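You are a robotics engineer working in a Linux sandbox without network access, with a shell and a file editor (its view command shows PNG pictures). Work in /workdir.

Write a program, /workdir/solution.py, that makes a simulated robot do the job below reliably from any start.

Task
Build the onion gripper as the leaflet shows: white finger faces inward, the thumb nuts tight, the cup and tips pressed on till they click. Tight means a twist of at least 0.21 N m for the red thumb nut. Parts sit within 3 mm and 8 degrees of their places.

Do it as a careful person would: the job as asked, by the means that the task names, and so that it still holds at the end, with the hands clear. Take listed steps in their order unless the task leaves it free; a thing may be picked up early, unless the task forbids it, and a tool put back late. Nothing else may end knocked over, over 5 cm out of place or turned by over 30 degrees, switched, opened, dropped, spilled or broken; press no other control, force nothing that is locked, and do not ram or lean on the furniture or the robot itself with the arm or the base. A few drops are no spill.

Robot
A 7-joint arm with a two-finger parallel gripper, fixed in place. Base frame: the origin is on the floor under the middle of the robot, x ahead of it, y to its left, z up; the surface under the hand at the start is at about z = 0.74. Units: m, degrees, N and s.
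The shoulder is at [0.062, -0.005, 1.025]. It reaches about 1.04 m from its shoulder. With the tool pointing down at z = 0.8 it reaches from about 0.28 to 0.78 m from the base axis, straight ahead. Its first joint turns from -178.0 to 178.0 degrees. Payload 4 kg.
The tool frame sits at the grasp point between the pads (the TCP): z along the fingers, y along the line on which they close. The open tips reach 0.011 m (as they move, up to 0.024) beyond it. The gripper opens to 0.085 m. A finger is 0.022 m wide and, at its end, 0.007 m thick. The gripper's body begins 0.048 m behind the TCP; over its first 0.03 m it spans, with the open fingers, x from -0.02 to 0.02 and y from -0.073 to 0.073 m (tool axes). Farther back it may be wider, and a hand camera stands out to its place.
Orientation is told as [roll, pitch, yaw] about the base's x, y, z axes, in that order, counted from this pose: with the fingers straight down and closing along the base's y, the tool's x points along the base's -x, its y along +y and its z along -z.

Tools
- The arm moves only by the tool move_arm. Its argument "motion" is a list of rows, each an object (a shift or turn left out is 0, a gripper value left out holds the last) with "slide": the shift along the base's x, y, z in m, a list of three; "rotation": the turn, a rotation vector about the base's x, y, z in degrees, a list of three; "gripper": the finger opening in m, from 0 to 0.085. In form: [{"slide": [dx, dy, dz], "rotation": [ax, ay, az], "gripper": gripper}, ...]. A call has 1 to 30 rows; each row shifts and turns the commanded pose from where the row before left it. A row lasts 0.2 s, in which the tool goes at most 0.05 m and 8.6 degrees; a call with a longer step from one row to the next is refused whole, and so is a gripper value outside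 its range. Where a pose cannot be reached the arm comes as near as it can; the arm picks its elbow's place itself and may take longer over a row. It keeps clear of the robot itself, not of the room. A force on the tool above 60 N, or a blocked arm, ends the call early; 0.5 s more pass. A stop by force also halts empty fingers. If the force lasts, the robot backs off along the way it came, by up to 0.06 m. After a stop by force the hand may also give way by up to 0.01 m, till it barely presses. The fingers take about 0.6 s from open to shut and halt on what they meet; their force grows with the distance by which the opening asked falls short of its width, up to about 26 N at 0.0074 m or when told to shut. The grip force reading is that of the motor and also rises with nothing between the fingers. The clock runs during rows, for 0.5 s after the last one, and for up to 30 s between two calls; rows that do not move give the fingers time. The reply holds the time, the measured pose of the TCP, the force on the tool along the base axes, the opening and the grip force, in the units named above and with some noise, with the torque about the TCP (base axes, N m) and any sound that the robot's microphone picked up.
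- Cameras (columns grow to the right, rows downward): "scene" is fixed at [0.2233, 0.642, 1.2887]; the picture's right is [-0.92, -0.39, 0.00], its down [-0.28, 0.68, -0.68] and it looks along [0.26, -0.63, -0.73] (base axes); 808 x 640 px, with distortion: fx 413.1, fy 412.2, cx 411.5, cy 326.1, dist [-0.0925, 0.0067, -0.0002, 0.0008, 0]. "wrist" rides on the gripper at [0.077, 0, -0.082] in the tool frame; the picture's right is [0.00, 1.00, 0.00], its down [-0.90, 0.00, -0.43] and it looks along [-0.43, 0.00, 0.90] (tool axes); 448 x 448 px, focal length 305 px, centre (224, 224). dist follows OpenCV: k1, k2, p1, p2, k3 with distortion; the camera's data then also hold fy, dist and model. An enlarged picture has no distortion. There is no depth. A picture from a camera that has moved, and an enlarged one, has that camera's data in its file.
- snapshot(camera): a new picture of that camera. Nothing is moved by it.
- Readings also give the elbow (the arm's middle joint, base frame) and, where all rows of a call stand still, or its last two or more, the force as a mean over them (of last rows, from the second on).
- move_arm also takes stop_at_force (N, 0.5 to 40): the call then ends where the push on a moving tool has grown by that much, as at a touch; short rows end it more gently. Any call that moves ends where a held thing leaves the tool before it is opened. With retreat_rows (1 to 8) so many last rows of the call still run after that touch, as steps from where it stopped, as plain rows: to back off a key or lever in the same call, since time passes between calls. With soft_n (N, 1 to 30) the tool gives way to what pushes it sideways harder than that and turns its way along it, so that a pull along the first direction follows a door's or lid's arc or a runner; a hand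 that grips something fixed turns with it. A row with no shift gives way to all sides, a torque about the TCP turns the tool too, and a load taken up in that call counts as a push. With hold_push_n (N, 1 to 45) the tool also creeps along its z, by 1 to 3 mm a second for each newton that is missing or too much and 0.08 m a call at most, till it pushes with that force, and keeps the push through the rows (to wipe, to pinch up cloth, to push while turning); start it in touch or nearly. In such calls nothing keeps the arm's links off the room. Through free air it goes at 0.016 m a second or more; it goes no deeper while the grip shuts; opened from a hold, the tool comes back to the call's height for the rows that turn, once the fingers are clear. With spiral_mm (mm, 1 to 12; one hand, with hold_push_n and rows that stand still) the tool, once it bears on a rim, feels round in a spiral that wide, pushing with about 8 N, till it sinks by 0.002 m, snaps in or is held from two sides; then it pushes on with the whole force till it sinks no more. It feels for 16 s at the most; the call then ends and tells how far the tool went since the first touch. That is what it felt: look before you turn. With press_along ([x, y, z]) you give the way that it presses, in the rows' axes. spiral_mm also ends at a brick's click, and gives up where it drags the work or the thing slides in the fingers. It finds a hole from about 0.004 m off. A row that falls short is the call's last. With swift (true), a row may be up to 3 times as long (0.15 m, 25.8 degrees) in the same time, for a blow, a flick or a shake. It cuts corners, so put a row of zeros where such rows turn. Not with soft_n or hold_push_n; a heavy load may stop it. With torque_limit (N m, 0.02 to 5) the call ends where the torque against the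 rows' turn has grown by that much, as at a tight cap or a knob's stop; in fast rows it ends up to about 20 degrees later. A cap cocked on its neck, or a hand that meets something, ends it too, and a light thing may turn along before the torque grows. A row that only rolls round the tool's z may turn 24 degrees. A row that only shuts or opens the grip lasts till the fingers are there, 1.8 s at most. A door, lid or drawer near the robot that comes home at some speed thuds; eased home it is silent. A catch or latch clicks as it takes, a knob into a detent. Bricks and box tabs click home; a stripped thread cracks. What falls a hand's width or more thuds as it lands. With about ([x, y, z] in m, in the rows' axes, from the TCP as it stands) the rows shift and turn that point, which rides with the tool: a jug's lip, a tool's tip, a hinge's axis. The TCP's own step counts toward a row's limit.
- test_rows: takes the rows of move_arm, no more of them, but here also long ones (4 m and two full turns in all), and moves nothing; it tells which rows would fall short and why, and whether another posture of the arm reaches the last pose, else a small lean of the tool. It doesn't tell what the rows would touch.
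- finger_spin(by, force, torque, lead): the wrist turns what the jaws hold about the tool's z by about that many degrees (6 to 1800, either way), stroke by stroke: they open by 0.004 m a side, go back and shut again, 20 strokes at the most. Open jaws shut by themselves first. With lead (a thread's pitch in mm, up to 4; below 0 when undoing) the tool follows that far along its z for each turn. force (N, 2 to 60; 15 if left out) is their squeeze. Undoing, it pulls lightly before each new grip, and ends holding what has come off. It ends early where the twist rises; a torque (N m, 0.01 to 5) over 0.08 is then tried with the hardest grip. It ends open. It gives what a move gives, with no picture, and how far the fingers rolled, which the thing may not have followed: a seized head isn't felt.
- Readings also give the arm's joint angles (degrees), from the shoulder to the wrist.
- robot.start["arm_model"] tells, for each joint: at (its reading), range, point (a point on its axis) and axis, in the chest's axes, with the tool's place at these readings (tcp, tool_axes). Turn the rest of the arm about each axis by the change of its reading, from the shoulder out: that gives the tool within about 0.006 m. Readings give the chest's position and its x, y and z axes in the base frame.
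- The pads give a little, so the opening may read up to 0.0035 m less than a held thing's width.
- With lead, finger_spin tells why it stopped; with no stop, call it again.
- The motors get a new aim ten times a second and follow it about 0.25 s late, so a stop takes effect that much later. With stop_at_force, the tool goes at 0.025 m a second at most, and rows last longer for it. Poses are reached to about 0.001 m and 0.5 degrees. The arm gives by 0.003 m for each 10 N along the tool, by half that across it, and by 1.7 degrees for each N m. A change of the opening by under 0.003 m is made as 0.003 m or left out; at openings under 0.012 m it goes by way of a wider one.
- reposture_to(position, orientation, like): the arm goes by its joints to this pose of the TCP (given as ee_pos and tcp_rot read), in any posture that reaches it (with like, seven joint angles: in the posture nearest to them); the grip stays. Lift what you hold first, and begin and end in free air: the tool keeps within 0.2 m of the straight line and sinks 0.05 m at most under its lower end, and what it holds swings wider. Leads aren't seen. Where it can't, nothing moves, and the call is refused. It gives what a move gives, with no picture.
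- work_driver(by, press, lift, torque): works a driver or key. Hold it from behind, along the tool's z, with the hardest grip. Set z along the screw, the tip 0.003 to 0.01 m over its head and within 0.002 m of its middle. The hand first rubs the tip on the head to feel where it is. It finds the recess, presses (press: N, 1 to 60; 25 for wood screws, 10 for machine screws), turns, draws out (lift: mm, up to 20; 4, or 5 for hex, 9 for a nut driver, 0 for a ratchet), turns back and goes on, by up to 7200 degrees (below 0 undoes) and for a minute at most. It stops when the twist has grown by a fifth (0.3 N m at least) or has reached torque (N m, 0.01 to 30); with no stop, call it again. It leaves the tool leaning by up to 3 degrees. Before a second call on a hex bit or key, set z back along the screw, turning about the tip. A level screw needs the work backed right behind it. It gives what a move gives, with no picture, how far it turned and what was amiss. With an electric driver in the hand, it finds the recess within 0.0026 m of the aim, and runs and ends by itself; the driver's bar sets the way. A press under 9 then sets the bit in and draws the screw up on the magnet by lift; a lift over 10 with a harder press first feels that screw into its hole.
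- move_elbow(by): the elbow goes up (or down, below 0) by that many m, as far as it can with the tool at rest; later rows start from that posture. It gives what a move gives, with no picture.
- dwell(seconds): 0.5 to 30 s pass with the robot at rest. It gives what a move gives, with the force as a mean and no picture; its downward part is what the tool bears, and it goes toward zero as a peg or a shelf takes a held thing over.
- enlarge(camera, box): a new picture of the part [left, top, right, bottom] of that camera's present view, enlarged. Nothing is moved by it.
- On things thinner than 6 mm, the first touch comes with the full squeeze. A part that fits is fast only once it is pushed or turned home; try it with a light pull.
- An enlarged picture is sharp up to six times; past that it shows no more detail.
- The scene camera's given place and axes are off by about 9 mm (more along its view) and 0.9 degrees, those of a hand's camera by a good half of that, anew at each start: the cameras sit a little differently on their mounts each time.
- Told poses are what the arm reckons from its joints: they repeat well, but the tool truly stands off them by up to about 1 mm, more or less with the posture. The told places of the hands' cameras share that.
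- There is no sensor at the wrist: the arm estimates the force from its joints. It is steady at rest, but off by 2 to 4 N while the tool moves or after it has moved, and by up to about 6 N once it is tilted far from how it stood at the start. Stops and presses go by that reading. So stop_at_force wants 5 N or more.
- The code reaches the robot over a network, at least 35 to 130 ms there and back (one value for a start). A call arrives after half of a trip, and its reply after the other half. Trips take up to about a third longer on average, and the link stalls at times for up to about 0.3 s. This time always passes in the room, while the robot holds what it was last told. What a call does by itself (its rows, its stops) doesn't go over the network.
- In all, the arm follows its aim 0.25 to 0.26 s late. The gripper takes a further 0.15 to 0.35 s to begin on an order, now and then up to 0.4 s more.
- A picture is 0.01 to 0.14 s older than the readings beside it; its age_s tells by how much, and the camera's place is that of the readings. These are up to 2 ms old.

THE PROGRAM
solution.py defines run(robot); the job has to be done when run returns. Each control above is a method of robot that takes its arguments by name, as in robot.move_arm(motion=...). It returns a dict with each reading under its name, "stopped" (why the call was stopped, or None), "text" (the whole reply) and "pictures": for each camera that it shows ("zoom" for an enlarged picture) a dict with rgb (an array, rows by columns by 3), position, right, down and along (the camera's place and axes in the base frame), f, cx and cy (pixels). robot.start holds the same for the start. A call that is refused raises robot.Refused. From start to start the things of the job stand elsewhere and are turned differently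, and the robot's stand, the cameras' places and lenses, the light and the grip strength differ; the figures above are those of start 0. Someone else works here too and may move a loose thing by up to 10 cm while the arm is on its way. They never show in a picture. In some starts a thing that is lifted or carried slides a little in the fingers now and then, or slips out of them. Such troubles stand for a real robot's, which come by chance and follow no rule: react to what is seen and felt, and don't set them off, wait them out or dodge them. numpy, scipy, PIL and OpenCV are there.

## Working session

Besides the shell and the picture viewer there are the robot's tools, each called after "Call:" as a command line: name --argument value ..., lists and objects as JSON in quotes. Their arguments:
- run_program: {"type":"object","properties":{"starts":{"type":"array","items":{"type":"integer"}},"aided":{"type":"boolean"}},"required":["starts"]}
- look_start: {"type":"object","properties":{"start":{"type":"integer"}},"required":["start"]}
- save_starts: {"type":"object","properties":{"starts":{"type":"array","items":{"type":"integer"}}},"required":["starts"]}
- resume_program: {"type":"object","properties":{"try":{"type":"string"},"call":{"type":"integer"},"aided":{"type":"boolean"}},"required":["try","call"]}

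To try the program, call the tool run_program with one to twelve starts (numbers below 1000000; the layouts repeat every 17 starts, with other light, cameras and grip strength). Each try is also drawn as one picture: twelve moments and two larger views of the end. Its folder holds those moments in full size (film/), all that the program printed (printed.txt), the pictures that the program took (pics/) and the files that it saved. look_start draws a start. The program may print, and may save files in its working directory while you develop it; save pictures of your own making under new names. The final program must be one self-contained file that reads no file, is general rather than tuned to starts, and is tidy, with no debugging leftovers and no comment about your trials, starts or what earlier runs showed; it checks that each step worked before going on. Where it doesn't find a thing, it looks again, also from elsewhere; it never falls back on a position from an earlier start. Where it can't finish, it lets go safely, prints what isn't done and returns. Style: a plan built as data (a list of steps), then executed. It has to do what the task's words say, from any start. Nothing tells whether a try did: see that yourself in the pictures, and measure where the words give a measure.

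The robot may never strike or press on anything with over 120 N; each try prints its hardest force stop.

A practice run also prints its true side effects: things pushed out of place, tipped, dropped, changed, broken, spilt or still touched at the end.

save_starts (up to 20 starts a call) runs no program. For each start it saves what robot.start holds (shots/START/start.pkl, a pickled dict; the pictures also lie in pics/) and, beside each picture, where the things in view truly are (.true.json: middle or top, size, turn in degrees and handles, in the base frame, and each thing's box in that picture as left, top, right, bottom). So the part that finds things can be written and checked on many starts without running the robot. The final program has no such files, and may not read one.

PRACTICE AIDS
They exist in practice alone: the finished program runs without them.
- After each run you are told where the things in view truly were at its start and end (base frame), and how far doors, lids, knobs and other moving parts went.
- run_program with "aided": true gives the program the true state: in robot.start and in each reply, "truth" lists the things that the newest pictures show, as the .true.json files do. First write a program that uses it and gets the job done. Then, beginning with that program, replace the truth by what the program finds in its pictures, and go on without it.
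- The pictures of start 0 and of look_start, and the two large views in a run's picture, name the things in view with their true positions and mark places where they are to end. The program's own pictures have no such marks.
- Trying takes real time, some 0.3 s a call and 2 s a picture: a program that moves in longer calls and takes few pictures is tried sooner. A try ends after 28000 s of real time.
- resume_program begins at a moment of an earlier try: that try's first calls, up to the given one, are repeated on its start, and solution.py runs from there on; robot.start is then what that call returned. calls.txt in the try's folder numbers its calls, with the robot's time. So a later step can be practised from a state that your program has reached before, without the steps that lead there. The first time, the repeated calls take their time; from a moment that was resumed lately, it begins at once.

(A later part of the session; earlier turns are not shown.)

```bash
cd /workdir; cat dev/a_head.py dev/b_shapes.py
```

```text
"""Builds the onion gripper from its kit, in the order of the leaflet."""
from contextlib import suppress
from copy import copy
from dataclasses import dataclass, field, replace
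from itertools import product

import cv2
import numpy as np
from scipy.ndimage import gaussian_filter1d
from scipy.optimize import least_squares
from scipy.spatial.transform import Rotation

MM = 0.001


# ---------------------------------------------------------------- poses

def turn(x=0.0, y=0.0, z=0.0):
    """The matrix of a rotation vector given in degrees."""
    return cv2.Rodrigues(np.radians([x, y, z]))[0]


def frame(position=(0, 0, 0), rotation=None):
    pose = np.eye(4)
    pose[:3, 3] = position
    if rotation is not None:
        pose[:3, :3] = rotation
    return pose


def standing(x, y, z, yaw=0.0):
    return frame((x, y, z), turn(z=yaw))


def shifted(pose, x=0.0, y=0.0, z=0.0):
    return frame((x, y, z)) @ pose


def nudged(pose, step):
    """The pose shifted (mm) and turned (degrees) along its own axes."""
    return pose @ frame(np.asarray(step[:3]) * MM, turn(*step[3:]))


def carry(pose, points):
    return np.asarray(points, float) @ pose[:3, :3].T + pose[:3, 3]


def inverse(pose):
    return frame(-pose[:3, 3] @ pose[:3, :3], pose[:3, :3].T)


def turn_between(a, b):
    return Rotation.from_matrix(b[:3, :3] @ a[:3, :3].T).as_rotvec(degrees=True)


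def offset(a, b):
    """The nudge that takes pose a to pose b."""
    change = inverse(a) @ b
    return np.append(change[:3, 3] / MM, turn_between(np.eye(4), change))


def yaw_of(pose):
    return np.degrees(np.arctan2(pose[1, 0], pose[0, 0]))


def lean_of(pose):
    return np.degrees(np.arccos(np.clip(pose[2, 2], -1, 1)))


def bearing(point):
    return np.degrees(np.arctan2(point[1], point[0]))


def heading(angle):
    return np.array([np.cos(np.radians(angle)), np.sin(np.radians(angle)), 0.0])


def wrap(angle, period=360.0):
    return (angle + period / 2) % period - period / 2


def apart(a, b):
    """The level distance between two poses."""
    return float(np.linalg.norm(a[:2, 3] - b[:2, 3]))


# ---------------------------------------------------------------- the kit (mm)

def circle(radius, z, x=0.0, y=0.0, count=32):
    a = np.linspace(0, 2 * np.pi, count, endpoint=False)
    return np.stack([x + radius * np.cos(a), y + radius * np.sin(a), np.full(count, z)], 1) * MM


def oblong(length, width, z, x=0.0, y=0.0, corner=0.05):
    a = np.radians(np.add.outer([0, 90, 180, 270], np.linspace(0, 90, 5))).ravel()
    sx, sy = np.repeat([1, -1, -1, 1], 5), np.repeat([1, 1, -1, -1], 5)
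    return np.stack([x + sx * (length / 2 - corner) + corner * np.cos(a),
                     y + sy * (width / 2 - corner) + corner * np.sin(a), np.full(20, z)], 1) * MM


def lathe(*profile):
    return np.vstack([circle(radius, z) for radius, z in profile])


def block(length, width, bottom, top, corner):
    return np.vstack([oblong(length, width, z, corner=corner) for z in (bottom, top)])


def fourfold(points):
    return [points @ turn(z=a).T for a in (0, 90, 180, 270)]


@dataclass
class Shape:
    """A part's look: convex solids, the rims of its holes and patches of another colour.

    Holes and rims face up, but for those at the foot.
    `rings` (weight, height, inner and outer radius) tell where its colour shows and where it doesn't.
    """
    colour: str
    solids: list
    rings: list
    holes: list = field(default_factory=list)
    patches: list = field(default_factory=list)
    rims: list = field(default_factory=list)
    mirrors: bool = False
    above: float = -1             # what lies below this height is hidden


@dataclass(eq=False)
class Kind:
    """A kind of part. Lengths are in mm, heights are counted from its foot."""
    name: str
    count: int
    shape: Shape
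    height: float
    radius: float                 # of its footprint, round the rectangle `half`
    half: tuple = (0, 0)
    period: float = 0             # it looks the same after a turn by this angle; 0: round
    width: float = 0              # between the pads
    tips: float = 0               # the height of the fingertips in the grip
    waist: tuple = (0, 0)         # where it may be gripped from the side
    rights: float = 0             # let go at this lean, it still drops onto its foot


PALM = Kind('palm', 1, Shape(
    'teal', [oblong(150, 150, 36, corner=8)], [(0.5, 36, 18, 34), (0.5, 36, 66, 74), (-1, 36, 110, 120)],
    fourfold(oblong(21, 27, 36, x=50)) + [circle(8.5, 36)]), 36, 8, (67, 67), 90)
STEM = Kind('stem', 1, Shape(
    'brass', [lathe((6.5, 0), (7.5, 1), (7.5, 12)), lathe((16, 12), (16, 26)), lathe((8, 26), (8, 54)),
              lathe((5, 54), (5, 60.8), (3.8, 62))],
    [(0.7, 24, 9, 14), (0.3, 54, 0, 6), (-0.7, 20, 22, 26)],
    rims=[circle(16, 26), circle(8, 54), circle(3.8, 62), circle(6.5, 0)], mirrors=True),
    62, 16, width=16, tips=39, waist=(43, 54), rights=6)
SLEEVE = Kind('sleeve', 4, Shape(
    'white', [lathe((8, 0.3), (8, 14))], [(1, 14, 4.5, 7), (-0.5, 14, 0, 2.5), (-0.5, 12, 11, 14)],
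    patches=[circle(8.2, 14)], rims=[circle(radius, z) for radius in (7.6, 3.52) for z in (0, 14)], mirrors=True),
    14, 8, width=16, tips=3.5, waist=(0, 14), rights=30)
FINGER = Kind('finger', 4, Shape(
    'blue', [block(25, 19, 0, 12, 1), np.vstack([block(32, 26, 13, 25, 2), block(30, 24, 12, 26, 1)]),
             np.vstack([oblong(21.6, 16.6, 26, corner=2), oblong(19.4, 14.4, 84.5, corner=2),
                        oblong(17.4, 12.4, 85.5, corner=1)]), lathe((5, 85), (5, 92.8), (3.8, 94))],
    [(0.6, 24, 9, 13), (0.4, 88, 0, 6), (-0.7, 20, 25, 29)],
    patches=[np.vstack([oblong(19, 1, 38, y=-9), oblong(19, 1, 84, y=-8)])]),
    94, 3, (13, 10), 180, width=20, tips=62, waist=(50, 66))
PLATE = Kind('plate', 1, Shape(
    'grey', [oblong(150, 150, 6, corner=8)], [(1, 6, 15, 36), (-1, 6, 0, 9)],
    rims=fourfold(oblong(19.6, 24.6, 6, x=50)) + fourfold(circle(3.75, 6, 58, 58)) + [circle(11.75, 6)],
    mirrors=True),
    6, 8, (67, 67), 90, width=63.25, tips=-5)
NUT = Kind('nut', 4, Shape(
    'red', [lathe((8, 0), (8, 4)), lathe((13.55, 4), (13.55, 16))], [(1, 16, 5, 12), (-0.7, 12, 19, 23)],
    [circle(3.3, 16), circle(3.3, 0)], rims=[circle(8, 0)]),
    16, 14, width=27, tips=5, waist=(4, 16), rights=20)
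CUP = Kind('cup', 1, Shape(
    'green', [lathe((13.1, 0), (13.1, 9)), lathe((12.5, 10), (16.5, 13.6), (12.5, 17)),
              lathe((12.5, 17.3), (16.5, 20.8), (12.5, 24.3)), lathe((12.5, 23.5), (17.5, 29), (17.5, 29.5))],
    [(1, 27, 0, 14), (-0.7, 22, 23, 27)], [circle(5.5, 0)], rims=[circle(13.1, 0)]),
    30, 17.5, width=35, tips=8, waist=(12, 29), rights=20)
TIP = Kind('tip', 4, Shape(
    'orange', [lathe((11.6, 0), (11.6, 15.5), (10.8, 18.5), (9.2, 21), (5.5, 23), (1, 23.8))],
    [(1, 14, 0, 10), (-0.7, 12, 16, 20)], [circle(5.4, 0)]),
    24, 11.6, width=23, tips=6, waist=(0, 16), rights=30)

STUD = Kind('stud', 4, Shape(
    'grey', [lathe((3, 36), (3, 67.2), (2.2, 68))], [], rims=[circle(2.2, 68)], mirrors=True, above=57), 68, 3)
PALM_LIT = replace(PALM.shape, solids=[block(150, 150, 24, 36, 8)])     # its look where the light falls on its side
STEM_TOP = replace(STEM, shape=replace(STEM.shape, solids=STEM.shape.solids[2:], above=34))
FINGER_TOP = replace(FINGER, shape=replace(FINGER.shape, solids=FINGER.shape.solids[2:], rims=[circle(3.8, 94)],
                                           above=45))
KINDS = (STEM, SLEEVE, FINGER, PLATE, NUT, CUP, TIP)
CORNERS = [(58, 58), (-58, 58), (-58, -58), (58, -58)]

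TRAY_FLOOR = 4 * MM               # above the table
TRAY_RIM = 10 * MM
RAIL_TOP = 18 * MM


@dataclass(eq=False)
class Thing:
    kind: Kind
    pose: np.ndarray
    studied: list = ()            # close views of it from three sides, if it has had them

    def middle(self):
        return carry(self.pose, [0, 0, self.kind.height * MM / 2])

    def points(self):
        return carry(self.pose, np.vstack(self.kind.shape.solids))
```

```bash
cd /workdir; cat dev/c_vision.py dev/d_seek.py
```

```text
# ---------------------------------------------------------------- pictures

HUES = {'teal': (182, 17, 0.25), 'blue': (215, 16, 0.40), 'green': (135, 25, 0.28),
        'red': (357, 14, 0.40), 'orange': (24, 16, 0.42), 'brass': (43, 19, 0.35)}
HAZE = 0.09                       # the grey that lies over a picture's shadows
SIDE, HOLE, RIM = range(3)
EDGE_WEIGHT = 0.1                 # neighbouring points of an edge share their errors


def likeness(rgb, colour):
    """How well each pixel has that colour, from 0 to 1."""
    hsv = cv2.cvtColor(np.ascontiguousarray(rgb, np.float32), cv2.COLOR_RGB2HSV)
    hue, saturation, value = hsv[..., 0], hsv[..., 1], hsv[..., 2]
    if colour not in HUES:
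        return np.clip((0.42 - saturation) / 0.1, 0, 1) * np.clip((value - 0.25) / 0.1, 0, 1)
    middle, spread, pale = HUES[colour]
    saturation = saturation * value / np.maximum(value - HAZE, 0.05)
    return (np.clip((spread - np.abs(wrap(hue - middle))) / 8 + 0.5, 0, 1)
            * np.clip((saturation - pale) / 0.16 + 0.5, 0, 1) * np.clip((value - 0.1) / 0.06, 0, 1))


class View:
    """A picture with its camera; `mount` corrects the camera's told pose."""

    def __init__(self, picture, mount=np.eye(4), balance=(1.0, 1.0, 1.0)):
        axes = np.stack([picture['right'], picture['down'], picture['along']], 1)
        self.told = frame(picture['position'], Rotation.from_matrix(axes).as_matrix())
        self.pose = self.told @ mount
        self.f, self.centre = picture['f'], np.array([picture['cx'], picture['cy']])
        rgb = np.asarray(picture['rgb'], np.float32) / 255 * np.float32(balance)
        if picture.get('dist') is not None:
            lens = np.array([[self.f, 0, self.centre[0]], [0, picture.get('fy', self.f), self.centre[1]], [0, 0, 1]])
            rgb = cv2.undistort(rgb, lens, np.asarray(picture['dist'], float))
        self.rgb = rgb
        self.size = np.array(rgb.shape[1::-1])
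        self.open = np.pad(np.ones(self.size[::-1] - 10, np.uint8), 5)

    def behind(self, solids):
        """This view without what the solids hide."""
        view = copy(self)
        view.open = self.open.copy()
        for solid in solids:
            corners = cv2.convexHull(np.clip(self.project(solid), -5000, 5000).astype(np.int32))
            cv2.fillConvexPoly(view.open, corners, 0)
            cv2.polylines(view.open, [corners], True, 0, 6)
        return view

    def shows(self, pixels):
        column, row = np.clip(pixels, 0, self.size - 1).astype(int).T
        return self.open[row, column] > 0

    def project(self, points, pose=None):
        local = carry(inverse(self.pose if pose is None else pose), points)
        return self.f * local[..., :2] / np.maximum(local[..., 2:], 1e-3) + self.centre

    def on_level(self, pixel, z):
        ray = self.pose[:3, :3] @ np.append((np.asarray(pixel) - self.centre) / self.f, 1)
        return self.pose[:3, 3] + ray * (z - self.pose[2, 3]) / min(ray[2], -1e-3)

    def pixels_per_mm(self, point):
        return self.f * MM / max(carry(inverse(self.pose), point)[2], 0.02)

    def inside(self, pixels, margin=0):
        return np.all((pixels > margin) & (pixels < self.size - margin), axis=-1)

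    def from_above(self, image, corner, cell, count):
        """The image as a map of count by count level cells (mm), which begins at the corner."""
        lens = np.array([[self.f, 0, self.centre[0] - 0.5], [0, self.f, self.centre[1] - 0.5], [0, 0, 1]])
        grid = np.column_stack([[cell * MM, 0, 0, 0], [0, cell * MM, 0, 0], np.append(corner, 1)])
        return cv2.warpPerspective(image, lens @ inverse(self.pose)[:3] @ grid, (count, count),
                                   flags=cv2.INTER_LINEAR | cv2.WARP_INVERSE_MAP)

    def sample(self, pixels, image=None):
        grid = (np.asarray(pixels) - 0.5).astype(np.float32)
        return cv2.remap(self.rgb if image is None else image, grid[..., 0], grid[..., 1], cv2.INTER_LINEAR)


def depth_in(polygon, pixels):
    """How far each pixel lies within a convex polygon (below 0: outside)."""
    sides = np.diff(polygon, axis=0, append=polygon[:1])
    inward = sides[:, ::-1] * [-1, 1] / (np.hypot(*sides.T)[:, None] + 1e-9)
    return (pixels @ inward.T - np.sum(inward * polygon, 1)).min(1)


def hull_of(view, pose, points):
    pixels = view.project(carry(pose, points))
    order = cv2.convexHull(pixels.astype(np.float32), returnPoints=False).ravel()
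    return points[order], pixels[order]


def outline(view, shape, pose):
    """Points on the part's visible edges, their outward normals in the picture, and the sort of each edge."""
    solids = [hull_of(view, pose, solid) for solid in shape.solids]
    eye = carry(inverse(pose), view.pose[:3, 3])

    def facing(rings):
        return [hull_of(view, pose, ring) for ring in rings
                if (eye[2] - ring[0, 2]) * (1 if ring[0, 2] else -1) > 0.2 * np.linalg.norm(eye)]

    loops = ([(SIDE, *solid) for solid in solids] + [(HOLE, *hole) for hole in facing(shape.holes)]
             + [(RIM, *rim) for rim in facing(shape.rims)])
    patches = [hull_of(view, pose, patch)[1] for patch in shape.patches]
    found = []
    for k, (sort, corners, pixels) in enumerate(loops):
        following = np.arange(1, len(pixels) + 1) % len(pixels)
        sides = pixels[following] - pixels
        lengths = np.hypot(*sides.T) + 1e-9
        ends = np.cumsum(lengths)
        count = int(min(max(ends[-1] / 3, 12), 160))
        along = (np.arange(count) + 0.5) * ends[-1] / count
        side = np.searchsorted(ends, along)
        points = corners[side] + (1 - (ends[side] - along) / lengths[side])[:, None] * (corners[following] - corners)[side]
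        at = view.project(carry(pose, points))
        normals = sides[side, ::-1] * [1, -1] / lengths[side, None] * (-1 if sort == HOLE else 1)
        keep = view.shows(at) & (points[:, 2] > shape.above * MM)
        for j, (others, other) in enumerate(solids):
            if (sort == SIDE and j != k) or (sort == RIM and 0 < corners[0, 2] < others[:, 2].max() - 1e-4):
                keep &= depth_in(other, at) < -1
        for patch in patches if sort == SIDE else ():
            keep &= depth_in(patch, at) < -3
        found.append((points[keep], normals[keep], np.full(keep.sum(), sort)))
    return [np.concatenate(column) for column in zip(*found)]


def find_edges(view, shape, pose, reach):
    """The picture's edges within `reach` mm of the outline: model points, normals, pixels, points tried."""
    points, normals, sort = outline(view, shape, pose)
    if not len(points):
        return points, normals, normals, 0
    at, sort = view.project(carry(pose, points)), sort[:, None]
    span = max(2.0, reach * view.pixels_per_mm(pose[:3, 3]))
    steps = np.arange(-np.ceil(span) - 4, np.ceil(span) + 4.1, 0.5)
    line = at[:, None] + steps[:, None] * normals[:, None]
    across = normals[:, None, ::-1] * [1, -1]
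    profile = sum(view.sample(line + k * across) for k in (-1, 0, 1)) / 3
    slope = gaussian_filter1d(profile, 1.8, axis=1, order=1)
    strength, gate = np.linalg.norm(slope, axis=2), 1.0
    if not shape.mirrors:
        like = likeness(profile, shape.colour)
        darkening = np.maximum(-slope.mean(2), 0) * 1.7
        strength = np.where(sort == HOLE, darkening, strength)
        gate = np.roll(like, 7, 1) * np.where(sort == SIDE, 1 - np.roll(like, -7, 1), 1)
    peak = (strength >= np.roll(strength, 1, 1)) & (strength > np.roll(strength, -1, 1))
    score = strength * gate * peak * (np.abs(steps) <= span) * view.inside(line, 2)
    best = np.clip((score * (1 - 0.4 * np.abs(steps) / span)).argmax(1), 1, len(steps) - 2)
    rows = np.arange(len(at))
    before, top, after = (strength[rows, best + k] for k in (-1, 0, 1))
    shift = steps[best] + 0.25 * np.clip((before - after) / (before - 2 * top + after - 1e-9), -1, 1)
    good = score[rows, best] > 0.006
    return points[good], normals[good], (at + shift[:, None] * normals)[good], len(at)


def misfit(view, edges, pose, camera=None):
    """How far (mm) each found edge lies from the outline of the part at that pose."""
    points, normals, pixels, _ = edges
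    gap = np.sum((view.project(carry(pose, points), camera) - pixels) * normals, 1)
    return gap / view.pixels_per_mm(pose[:3, 3])


def misfit_slopes(view, edges, pose):
    """How the misfit changes as the part is nudged."""
    points, normals, _, _ = edges
    relative = inverse(view.pose) @ pose
    local = carry(relative, points)
    pull = np.column_stack([normals, -np.sum(normals * local[:, :2], 1) / local[:, 2]]) * view.f / local[:, 2:]
    pull = pull @ relative[:3, :3] / view.pixels_per_mm(pose[:3, 3])
    return np.hstack([pull * MM, np.radians(np.cross(points, pull))])


def soften(residuals, scale):
    """Residuals reshaped so that their squares follow a Cauchy loss."""
    return np.sign(residuals) * np.sqrt(np.log1p((residuals / scale) ** 2))


def solve_pose(sights, guess, freedom, scale=0.25, start=None):
    """The pose that best fits the edges found in some views.

    `freedom` tells how far each of the pose's six values may plausibly be off; 0 holds it fixed.
    """
    freedom = np.asarray(freedom, float)
    free = freedom > 0
    values = offset(guess, guess if start is None else start) * free
    for _ in range(8):
        pose = nudged(guess, values)
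        gaps = np.concatenate([misfit(view, edges, pose) for view, edges in sights])
        slopes = np.vstack([misfit_slopes(view, edges, pose) for view, edges in sights])[:, free]
        weighted = slopes.T * EDGE_WEIGHT / (scale ** 2 + gaps ** 2)
        step = np.linalg.solve(weighted @ slopes + np.diag(freedom[free] ** -2),
                               weighted @ gaps + values[free] / freedom[free] ** 2)
        values[free] -= step
        if np.abs(step).max() < 0.02:
            break
    return nudged(guess, values)


def fit(views, shape, guess, freedom, reaches=(3.0, 1.5, 0.8)):
    """Fits a pose to the pictures' edges; returns it with the share of the outline that agrees."""
    pose = guess
    for reach in reaches:
        sights = [(view, find_edges(view, shape, pose, reach)) for view in views]
        if sum(len(edges[0]) for _, edges in sights) < 12:
            return guess, 0.0
        pose = solve_pose(sights, guess, freedom, reach / 3, pose)
    agreeing = sum(np.sum(np.abs(misfit(view, edges, pose)) < max(0.5, 1 / view.pixels_per_mm(pose[:3, 3])))
                   for view, edges in sights)
    return pose, agreeing / sum(edges[3] for _, edges in sights)


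def best_of(fits):
    return max(fits, key=lambda result: result[1])


def best_fit(views, shape, guesses, freedom, reaches):
    return best_of(fit(views, shape, guess, freedom, reaches) for guess in guesses)

# ---------------------------------------------------------------- finding parts

def evidence(view, colour):
    """A picture that is high where the colour shows; for white and grey, the brightness."""
    if colour in HUES:
        return likeness(view.rgb, colour)
    bright = view.rgb.mean(2) / np.percentile(view.rgb.mean(2), 90)
    return (bright * (0.3 + 0.7 * likeness(view.rgb, colour))).astype(np.float32)


def likely_places(view, kind, level, centre, radius):
    """The places on that level, near the centre, where the part's colour pattern shows; the best first."""
    cell = {PALM: 3.0, PLATE: 3.0, SLEEVE: 1.25}.get(kind, 2.0)
    count = int((radius / MM + kind.shape.rings[-1][3]) / cell)
    corner = np.asarray(centre) - count * cell * MM

    def from_above(image, height):
        return view.from_above(image, np.append(corner, level + height * MM), cell, 2 * count + 1)

    image, score = evidence(view, kind.shape.colour), 0
    for weight, height, inner, outer in kind.shape.rings:
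        span = np.arange(-int(outer / cell), int(outer / cell) + 1) * cell
        ring = np.hypot(*np.meshgrid(span, span))
        ring = ((ring >= inner) & (ring <= outer)).astype(np.float32)
        score = score + weight * cv2.filter2D(from_above(image, height), -1, ring / ring.sum())
    score = cv2.GaussianBlur(score, (0, 0), 1.5 / cell) * from_above(view.open, kind.height / 2)
    peaks = score == cv2.dilate(score, np.ones((int(15 / cell) | 1,) * 2, np.uint8))
    rows, columns = np.nonzero(peaks & (score > (0.4 if kind.shape.colour in HUES else 0.1)))
    places = (corner + np.column_stack([columns, rows]) * cell * MM)[np.argsort(-score[rows, columns])]
    return places[np.linalg.norm(places - centre, axis=1) < radius][:kind.count + 6]


def square_yaw(view, kind, place):
    """The yaw of the palm or the plate, from the four openings round its middle."""
    angles = np.radians(np.arange(0, 360, 3))
    ring = np.stack([circle(radius, kind.height, count=120) for radius in (46, 50, 54)])
    values = view.sample(view.project(carry(place, ring)), evidence(view, kind.shape.colour)).mean(0)
    return np.degrees(np.angle(-np.sum(values * np.exp(4j * angles)))) / 4


def square_guesses(view, kind, near, radius):
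    """Poses that the palm or the plate may have within the radius of a pose, each with the yaw nearest to that."""
    places = [standing(x, y, near[2, 3]) for x, y in likely_places(view, kind, near[2, 3], near[:2, 3], radius)[:3]]
    return [place @ standing(0, 0, 0, yaw_of(near) + wrap(square_yaw(view, kind, place) - yaw_of(near), 90))
            for place in places]


def face_shows(view, pose):
    """Above 0 if the picture bears out the finger's white face at its -y side, below 0 if at the other."""
    grid = np.stack([[(x, 0, z) for x in (-6, -3, 0, 3, 6)] for z in (48, 55, 62, 69, 76)]).astype(float)
    ray = carry(inverse(pose), view.pose[:3, 3]) - [0, 0, 0.06]
    side = np.sign(ray[1])
    pixels = view.project(carry(pose, (grid + [0, side * 8.5, 0]) * MM))
    blue = likeness(view.sample(pixels), 'blue').mean()
    return side * (2 * blue - 1) * abs(ray[1]) / np.linalg.norm(ray)


def face_forward(views, pose):
    """The finger's pose, turned round if its white face is at the other side."""
    return pose if sum(face_shows(view, pose) for view in views) >= 0 else nudged(pose, [0, 0, 0, 0, 0, 180])


def seek(view, kind, level, centre, radius, hints=()):
    """All parts of a kind that stand on about that level, near the centre; the hints are places worth a try."""
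    found = []
    freedom = [8, 8, 1, 0, 0, 15 if kind.period else 0]
    for x, y in (*likely_places(view, kind, level, centre, radius), *hints):
        place = standing(x, y, level)
        if any(apart(place, thing.pose) < (2 * kind.radius + kind.half[1]) * MM for thing in found):
            continue
        yaws = {0: [0], 180: range(0, 180, 30)}.get(kind.period) or [square_yaw(view, kind, place)]
        pose, agreement = best_fit([view], kind.shape, [standing(x, y, level, yaw) for yaw in yaws], freedom, (5, 2.5, 1.5))
        if kind is FINGER:
            pose, agreement = fit([view], kind.shape, face_forward([view], pose), freedom, (2, 1.2))
        if agreement > 0.6:
            found.append(Thing(kind, pose))
    return found


def resting(kind, rotation, middle, level):
    """The part's pose with that rotation, its middle over the point and its lowest point on the level."""
    lowest = (np.vstack(kind.shape.solids) @ rotation[2]).min()
    return frame(np.append(middle - rotation[:2, 2] * kind.height * MM / 2, level - lowest), rotation)


def lying_guesses(view, kind, level, centre, radius):
    """For each way that the part may lie, the pose near the centre that covers its colour best, with a score."""
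    cell, span = 1.5, int((kind.height / 2 + 24) / 1.5)
    count = int(radius / MM / cell) + span
    corner = np.append(centre - count * cell * MM, level + 0.012)
    image = evidence(view, kind.shape.colour)
    shown = view.from_above(view.open.astype(np.float32), corner, cell, 2 * count + 1)
    image = view.from_above(image, corner, cell, 2 * count + 1) * shown
    within = np.hypot(*(np.indices(image.shape) - count)) * cell * MM < radius
    lying = [turn(z=yaw) @ turn(y=90) @ turn(z=roll)
             for roll in ((0, 90) if kind.period else (0,)) for yaw in range(0, 360, 15)]
    upright = [turn(z=yaw) for yaw in range(0, kind.period or 1, 30)] + [turn(y=180)]
    guesses = []
    for rotation in lying + upright:
        stamp = np.zeros((2 * span + 1,) * 2, np.uint8)
        for solid in kind.shape.solids:
            corners = carry(resting(kind, rotation, np.zeros(2), 0), solid)[:, :2] / MM / cell + span
            cv2.fillConvexPoly(stamp, cv2.convexHull(np.round(corners).astype(np.int32)), 1)
        round_it = cv2.dilate(stamp, np.ones((11, 11))) - cv2.dilate(stamp, np.ones((5, 5)))
        inside, outside = (cv2.filter2D(image, -1, part / part.sum()) for part in (stamp, round_it))
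        if kind.shape.colour not in HUES:
            seen = cv2.filter2D(shown, -1, round_it / round_it.sum())
            outside = np.where(seen > 0.5, outside / (seen + 1e-6), 1)
        score = (inside - outside) * within
        row, column = np.unravel_index(score.argmax(), score.shape)
        guesses.append((score.max(), resting(kind, rotation, corner[:2] + np.array([column, row]) * cell * MM, level)))
    return sorted(guesses, key=lambda guess: -guess[0])


def plate_guesses(view, level, centre, radius):
    """Level poses near the centre, at some heights, that show the plate's pattern."""
    guesses = [guess for height in (0, 12, 24, 45, 70, 95, 120)
               for guess in square_guesses(view, PLATE, standing(*centre, level + height * MM), radius)]
    fits = [fit([view], PLATE.shape, guess, [8, 8, 8, 10, 10, 10], (8, 4, 2)) for guess in guesses]
    return sorted(((agreement, pose) for pose, agreement in fits), key=lambda guess: -guess[0])


def fit_lying(views, kind, guesses):
    """The part's pose, however it lies, from the guess that fits best; with the agreement."""
    freedom = [8, 8, 8, 20, 20, 20 if kind.period else 0]
    for reaches, keep in (((7, 4), 8), ((3, 1.5, 0.8), 1)):
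        fits = [fit(views, kind.shape, guess, freedom, reaches) for guess in guesses]
        fits = sorted(fits, key=lambda result: -result[1])[:keep]
        guesses = [pose for pose, _ in fits]
    pose, agreement = fits[0]
    if kind is SLEEVE and lean_of(pose) > 90:
        pose = nudged(pose, [0, 0, kind.height, 180, 0, 0])
    if lean_of(pose) < 12:
        upright, as_good = fit(views, kind.shape, standing(*pose[:3, 3], yaw_of(pose)), np.multiply(freedom, [1, 1, 1, 0, 0, 1]))
        if as_good > agreement - 0.1:
            return (face_forward(views, upright) if kind is FINGER else upright), as_good
    return pose, agreement
```

```bash
cd /workdir; cat dev/e_arm.py dev/g_grips.py
```

```text
# ---------------------------------------------------------------- the arm

FINGERS_DOWN = np.diag([-1.0, 1.0, -1.0])
CAMERA = frame((0.077, 0, -0.082), np.array([[0, -0.903, -0.43], [1, 0, 0], [0, -0.43, 0.903]]))
CAMERA_LEAN = 25.5                # the tool's lean at which its camera looks straight down
SHOULDER = np.array([0.06, 0, 1.025])
UPPER_ARM, FOREARM, WRIST_TO_TCP = 0.4208, 0.3143, 0.3095
REACH = 0.716                     # from the shoulder to the wrist
BEND = 114                        # the most between the forearm and the tool
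WIDE_OPEN = 0.085


class Setback(Exception):
    """A step did not work as meant."""


def hand(position, yaw, lean=0.0):
    """A tool pose. At yaw 0 the camera is at the -x side; `lean` points the fingers towards that side."""
    return frame(position, turn(z=yaw) @ turn(y=lean) @ FINGERS_DOWN)


def hand_yaw(tool):
    return bearing(tool[:3, 1]) - 90


def wrist_of(tool):
    return tool[:3, 3] - WRIST_TO_TCP * tool[:3, 2] - SHOULDER


def winding(tool):
    """The tool's yaw against the arm's direction; the last joint's ends lie near 0 and 360."""
    return (hand_yaw(tool) - bearing(wrist_of(tool))) % 360


def wrist_bend(tool):
    """The angle between the forearm and the tool, with the elbow up."""
    wrist = wrist_of(tool)
    span = np.linalg.norm(wrist)
    pitch = np.arcsin(wrist[2] / span) - np.arccos((FOREARM ** 2 + span ** 2 - UPPER_ARM ** 2) / (2 * FOREARM * span))
    forearm = heading(bearing(wrist)) * np.cos(pitch) + [0, 0, np.sin(pitch)]
    return np.degrees(np.arccos(forearm @ tool[:3, 2]))


def reachable(tool):
    return 0.28 < np.linalg.norm(wrist_of(tool)) < REACH and 25 < winding(tool) < 335 and wrist_bend(tool) < BEND


def within_reach(tool):
    """The pose, drawn towards the robot as far as the arm's length and the wrist's range ask."""
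    wrist = wrist_of(tool)
    inward, radius = -heading(bearing(wrist)), np.linalg.norm(wrist[:2])
    draw = max(0.0, radius - np.sqrt(REACH ** 2 - wrist[2] ** 2))
    while radius - draw > 0.3 and wrist_bend(shifted(tool, *(draw * inward))) > BEND:
        draw += 0.005
    return shifted(tool, *(draw * inward))


def lifted(tool, height):
    return within_reach(shifted(tool, z=height - tool[2, 3])) if height > tool[2, 3] else tool


def tilt_of(tool):
    """How far the tool is from pointing straight down."""
    return 180 - lean_of(tool)


def tip_reach(opening):
    """How far the fingertips stand out beyond the TCP; they swing on an arc."""
    return np.sqrt(0.0575 ** 2 - (opening / 2 - 0.0055) ** 2) - 0.0333


def gripper_solids(opening):
    """The hand as convex solids in the tool frame: the eight of the fingers, then body, wrist, camera and box."""
    gap, tip = opening / 2 / MM, tip_reach(opening) / MM
    knuckle = 63 + 10 * opening / WIDE_OPEN

    def prism(half_width, corners):
        return np.array([(x, y, z) for x in (-half_width, half_width) for y, z in corners]) * MM

    def box(xs, ys, zs):
        return np.array([(x, y, z) for x in xs for y in ys for z in zs]) * MM

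    finger = [box((-11, 11), (gap, gap + 7), (tip - 38, tip)),
              box((-9, 9), (gap + 7, gap + 14), (tip - 42, tip - 4)),
              prism(19.5, [(gap + 2, tip - 38), (gap + 13, tip - 38), (gap + 15, tip - 46), (20, -78), (6, -78)]),
              prism(13.5, [(gap + 14, tip - 42), (gap + 27, tip - 45.5), (gap + 31, tip - 49),
                           (knuckle, -66), (knuckle, -88), (gap + 14, -60)])]
    return (finger + [solid * [1, -1, 1] for solid in finger]
            + [box((-20, 20), (-35, 35), (-85, -48)), box((-33, 33), (-36, 36), (-220, -90)),
               box((60, 106), (-17, 17), (-120, -74)), box((-76, -38), (-19, 19), (-125, -76))])


def between(a, b, share):
    rotation = Rotation.from_matrix(b[:3, :3] @ a[:3, :3].T).as_rotvec() * share
    return frame(a[:3, 3] + share * (b[:3, 3] - a[:3, 3]), Rotation.from_rotvec(rotation).as_matrix() @ a[:3, :3])


def straight(a, b, step=0.035):
    """Poses from a (left out) to b, a row apart."""
    count = int(max(np.linalg.norm(b[:3, 3] - a[:3, 3]) / step, np.linalg.norm(turn_between(a, b)) / 8)) + 1
    return [between(a, b, (k + 1) / count) for k in range(count)]


class Arm:
    """Moves the tool. `tool` is its measured pose, `aim` the commanded one."""

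    def __init__(self, robot):
        self.robot = robot
        self.clicked = False          # whether a snap has been heard since this was last reset
        self.read(robot.start)
        self.aim = self.tool.copy()
        self.held = None              # the part in the hand, with its pose in the tool's frame
        self.held_at = None           # where the hand last was with a part in it

    def read(self, reply):
        self.reply = reply
        rotation = Rotation.from_euler('xyz', reply['tcp_rot'], degrees=True).as_matrix()
        self.tool = frame(reply['ee_pos'], rotation @ FINGERS_DOWN)
        self.opening = reply['grip_width']
        self.force = np.array(reply['contact_force'], float)
        self.stopped = reply['stopped']
        self.clicked |= 'snap' in str(reply.get('heard'))

    def command(self, rows, **options):
        """Runs rows; tells whether they ran to their end."""
        self.read(self.robot.move_arm(motion=rows, **options))
        if self.held:
            self.held_at = self.tool[:3, 3]
        if self.held and (self.opening < 0.4 * self.held.kind.width * MM or 'left the tool' in str(self.stopped)):
            kind, self.held, self.aim = self.held.kind, None, self.tool.copy()
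            raise Setback('the %s slipped out of the hand' % kind.name)
        return not self.stopped

    def follow(self, poses, opening=None, **options):
        """Goes through the poses, a row each; tells whether it got to the last."""
        while poses:
            rows = [{'slide': (b[:3, 3] - a[:3, 3]).tolist(), 'rotation': turn_between(a, b).tolist()}
                    for a, b in zip([self.aim] + poses, poses[:30])]
            if opening is not None:
                rows[0]['gripper'] = float(opening)
            done, last, poses = self.command(rows, **options), poses[len(rows) - 1], poses[30:]
            miss = np.linalg.norm(last[:3, 3] - self.tool[:3, 3])
            self.aim = between(last, self.tool, 1.0 if miss > 0.004 or not done else 0.3)
            if not done or miss > 0.02:
                return False
            poses = poses and straight(self.aim, poses[0], 0.049) + poses[1:]
        return True

    def move(self, pose, step=0.035, **options):
        return self.follow(straight(self.aim, pose, step), **options)

    def must_follow(self, poses, **options):
        if not self.follow(poses, **options):
            raise Setback('the arm did not get there: %s' % (self.stopped or 'it fell short'))

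    def settle(self, pose, within=0.45 * MM):
        """Moves to the pose and corrects what the joints' friction leaves over."""
        self.must_follow(straight(self.aim, pose, 0.012))
        for _ in range(4):
            miss, twist = pose[:3, 3] - self.tool[:3, 3], turn_between(self.tool, pose)
            if np.linalg.norm(miss * [1, 1, 0.5]) < within and np.linalg.norm(twist) < 0.5:
                break
            self.command([{'slide': (0.5 * miss).tolist(), 'rotation': (0.5 * twist).tolist()}])
        self.aim = between(pose, self.tool, 0.3)

    def swing(self, a, b):
        """Poses from a to b round the shoulder, turning the way that the last joint allows."""
        joint = self.reply['joint angles'][6] + 180
        start = joint + wrap(winding(a) - joint)
        round_by = wrap(bearing(wrist_of(b)) - bearing(wrist_of(a)))
        turn_by = winding(b) - start + round_by
        level_b = frame(b[:3, 3], turn(z=-turn_by) @ b[:3, :3])
        radii = [np.linalg.norm(wrist_of(pose)[:2]) for pose in (a, b)]
        count = int(max(np.linalg.norm(b[:3, 3] - a[:3, 3]) / 0.033,
                        np.hypot(turn_by, np.linalg.norm(turn_between(a, level_b))) / 8)) + 1
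        poses = []
        for share in np.arange(1, count + 1) / count:
            pose = between(a, level_b, share)
            pose[:3, :3] = turn(z=share * turn_by) @ pose[:3, :3]
            wrist = (radii[0] + share * (radii[1] - radii[0])) * heading(bearing(wrist_of(a)) + share * round_by)
            pose[:2, 3] += (wrist - wrist_of(pose))[:2]
            poses += straight(poses[-1] if poses else a, pose, 0.048)
        return poses

    def travel(self, pose, height, opening=None):
        """Goes up to the height at least, over, and down to the pose."""
        height = max(height, self.aim[2, 3], pose[2, 3])
        a, b = lifted(self.aim, height), lifted(pose, height)
        up = straight(self.aim, a, 0.025) if height > self.aim[2, 3] else []
        down = straight(b, pose, 0.025) if height > pose[2, 3] else []
        first, _, third, *_ = self.reply['joint angles']
        wandered = height > SHOULDER[2] - 0.02 and max(abs(first - bearing(wrist_of(self.tool))), abs(third)) > 35
        if opening is not None or wandered:
            self.must_follow(up)
            up = []
        if wandered:
            self.centre_elbow()
        self.must_follow(up + self.swing(a, b) + down, opening=opening)

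    def centre_elbow(self):
        """Brings the elbow back over the arm's line, so that the first joint keeps its room to turn."""
        _, shoulder, _, elbow, _, wrist, _ = self.reply['joint angles']
        like = [bearing(wrist_of(self.tool)), abs(shoulder), 0, elbow, 0, wrist, winding(self.tool) - 180]
        with suppress(self.robot.Refused):
            self.read(self.robot.reposture_to(position=self.reply['ee_pos'], orientation=self.reply['tcp_rot'], like=like))
            self.aim = self.tool.copy()
        note('centred', self.reply['joint angles'], np.round(like))

    def twist(self, angle, centre=None, **options):
        """Turns the tool about the upright line through its TCP, or through the centre."""
        count = int(abs(angle) / (22.6 if centre is None else 8)) + 1
        pivot = frame(self.aim[:3, 3] if centre is None else centre)
        return self.follow([pivot @ standing(0, 0, 0, angle * (k + 1) / count) @ inverse(pivot) @ self.aim
                            for k in range(count)], **options)

    def feel_in(self, push, width):
        """Presses down and feels round in a spiral (mm) for the way in."""
        self.command([{}] * 3, hold_push_n=push, spiral_mm=width, press_along=[0, 0, -1])
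        self.aim = self.tool.copy()

    def grip(self, opening):
        self.command([{'gripper': float(np.clip(opening, 0, WIDE_OPEN))}])
        return self.opening


# ---------------------------------------------------------------- choosing a grip

def surface_points(solids, spacing=0.004):
    """Points along the lines between each solid's corners."""
    points = []
    for corners in solids:
        for k, a in enumerate(corners):
            for b in corners[k + 1:]:
                points.append(np.linspace(a, b, int(np.linalg.norm(b - a) / spacing) + 2))
    points = np.vstack(points)
    return points[np.unique(np.round(points / 0.002), axis=0, return_index=True)[1]]


def clearance(points, things):
    """The least distance from the points to the things, whose solids are taken as prisms from the foot."""
    least = 0.05
    for thing in things:
        extent = 0.05 + max(2 * thing.kind.half[0], thing.kind.height / 2) * MM
        if np.min(np.linalg.norm(points[::20, :2] - thing.middle()[:2], axis=1)) > extent:
            continue
        local = carry(inverse(thing.pose), points)
        for solid in thing.kind.shape.solids:
            if thing.kind.period:
                beyond = np.abs(local[:, :2]) - solid[:, :2].max(0)
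                aside = np.linalg.norm(np.maximum(beyond, 0), axis=1) + np.minimum(beyond.max(1), 0)
            else:
                aside = np.linalg.norm(local[:, :2], axis=1) - solid[:, 0].max()
            along = np.maximum(local[:, 2] - solid[:, 2].max(), -local[:, 2])
            least = min(least, np.maximum(aside, along).min())
    return least


def grip_on(kind, yaw, lean):
    """The tool's pose in the frame of a part that it holds."""
    tool = hand((0, 0, 0), yaw, lean)
    along = tool[:3, 2]
    tip = 0.005 * along * [1, 1, 0] + [0, 0, kind.tips * MM + 0.011 * abs(np.sin(np.radians(lean)))]
    return frame(tip - tip_reach(kind.width * MM) * along, tool[:3, :3])


def plate_grip(yaw, lean, roll):
    """The tool's pose in the plate's frame, with one pad in the middle hole and one on the edge at +y."""
    rotation = turn(x=-roll) @ hand((0, 0, 0), 0, lean)[:3, :3]
    depth = min(11, 17 - PLATE.width * np.sin(np.radians(roll)) - 11 * np.sin(np.radians(abs(lean))))
    inner_tip = np.array([0, 11.75, PLATE.height]) + rotation[:, 2] * depth
    inner_tip[0] -= rotation[0, 2] * min(depth, PLATE.height) / 2
    position = (inner_tip + rotation[:, 1] * PLATE.width / 2) * MM - rotation[:, 2] * tip_reach(PLATE.width * MM)
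    return standing(0, 0, 0, yaw) @ frame(position, rotation)


def grips(kind):
    """The grips to choose from, as groups that differ in yaw only; each with its cost, the cheapest first."""
    if kind is PLATE:
        tilts = sorted(((lean, roll) for lean in (0, 2, -2, 4, -4, 7, -7) for roll in (0, 2, 4, 6, 8, 10, 12)),
                       key=lambda tilt: np.hypot(*tilt))
        return [(5 * np.hypot(*tilt), [plate_grip(yaw, *tilt) for yaw in range(0, 360, 90)]) for tilt in tilts]
    return [(abs(lean), [grip_on(kind, yaw, lean) for yaw in range(0, 360, 90 if kind.period else 15)])
            for lean in (0, 4, -4, 8, -8, 12, -12, 16, -16, 20, -20, 25, -25, 30, -30)]


def awkwardness(tool, height, hand_points, things):
    """The cost of working at this pose, which is come to from that height; infinite where it can't be done."""
    if not (reachable(tool) and reachable(shifted(tool, z=0.035))):
        return np.inf
    points = carry(tool, hand_points)
    room = clearance(points[points[:, 2] < tool[2, 3] + 0.11], things)
    if room < 0.002:
        return np.inf
    return (3 * max(0.0, 0.012 - room) + 0.6 * apart(lifted(tool, height), tool)) / MM + abs(winding(tool) - 180) / 20


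@dataclass
class Move:
    """A way to grip a part that lies anyhow, and to turn it before it is set down."""
    cost: float
    tool: np.ndarray              # the tool's pose as it grips
    held: np.ndarray              # the part's pose in the tool's frame
    rest: np.ndarray              # the part's pose as it is set down on the origin
    hold: float                   # how far the part reaches in between the pads, in mm
    turns: bool                   # whether the part ends more upright than it was


def best_hold(kind, slant, heights_and_leans):
    """Where a pad, slanted to the part's axis, holds it best and clears the floor in each of the part's poses.

    Each pose is told by the heights of the part's foot and top and by the tool's lean. Returns the hold, the
    place on the axis that the pad's middle line crosses, and how far the pad reaches beyond that (mm).
    """
    places = np.arange(kind.waist[0], kind.waist[1] + 1.0)
    depths = np.full(len(places), 8.0)
    for foot, top, lean in heights_and_leans:
        heights = foot + (top - foot) * places / kind.height
        depths = np.minimum(depths, (heights - 2 - 11 * abs(np.sin(np.radians(lean)))) / np.cos(np.radians(lean)))
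    along = places - places[:, None]
    within = np.minimum(depths[:, None] + along * np.cos(np.radians(slant)), 11 - np.abs(along * np.sin(np.radians(slant))))
    holds = np.minimum(np.sort(within)[:, -5], 7) - 0.01 * np.abs(places - places.mean())
    return holds.max(), places[holds.argmax()], depths[holds.argmax()]


def turning_moves(thing):
    """The moves that stand a part up, then those that turn it half way, then those that only shift it."""
    kind, axis, floor = thing.kind, thing.pose[:3, 2], thing.points()[:, 2].min()
    end_on = abs(axis[2]) > 0.93
    moves = []
    for azimuth in yaw_of(thing.pose) + np.arange(0, 360, 90 if kind.period else 30) if end_on else [bearing(axis)]:
        tilt = wrap(bearing([axis[2], axis @ heading(azimuth)]) - 90) + 90
        plane = turn(z=azimuth) @ turn(y=tilt)
        roll = turn(z=90 * round(yaw_of(plane.T @ thing.pose[:3, :3]) / 90))
        part = frame(thing.middle() - plane[:, 2] * kind.height * MM / 2, plane @ roll)
        askew = abs(axis @ plane[:, 1]) * 100
        goals = ([(0.5 * left, left) for left in np.unique(np.linspace(0, kind.rights, 4)) if left <= abs(tilt)]
                 + ([(100, 90), (110, 100)] if tilt > 135 else []) + [(200, tilt)])
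        for cost, goal in goals:
            rest = resting(kind, turn(y=goal) @ roll, np.zeros(2), 0)
            for lean in range(-50, 51, 5):
                after = lean - tilt + goal
                if abs(after) > 55:
                    continue
                hold, place, depth = best_hold(kind, tilt - lean, [
                    (*(carry(pose, [[0, 0, 0], [0, 0, kind.height * MM]])[:, 2] - level) / MM, angle)
                    for pose, level, angle in ((part, floor, lean), (rest, 0, after))])
                for side, off_centre in product((1, -1), (0, 5, -5) if end_on else [0]) if hold > 1.5 else ():
                    tool = hand(carry(part, [0, 0, place * MM]), azimuth + 90 - 90 * side, side * lean)
                    tool = tool @ frame((off_centre * MM, 0, depth * MM - tip_reach(kind.width * MM)))
                    effort = cost + askew + abs(off_centre) + (lean ** 2 + after ** 2) / 200 - 4 * hold
                    moves.append(Move(effort, tool, inverse(tool) @ part, rest, hold, goal < tilt))
    return sorted(moves, key=lambda move: move.cost)
```

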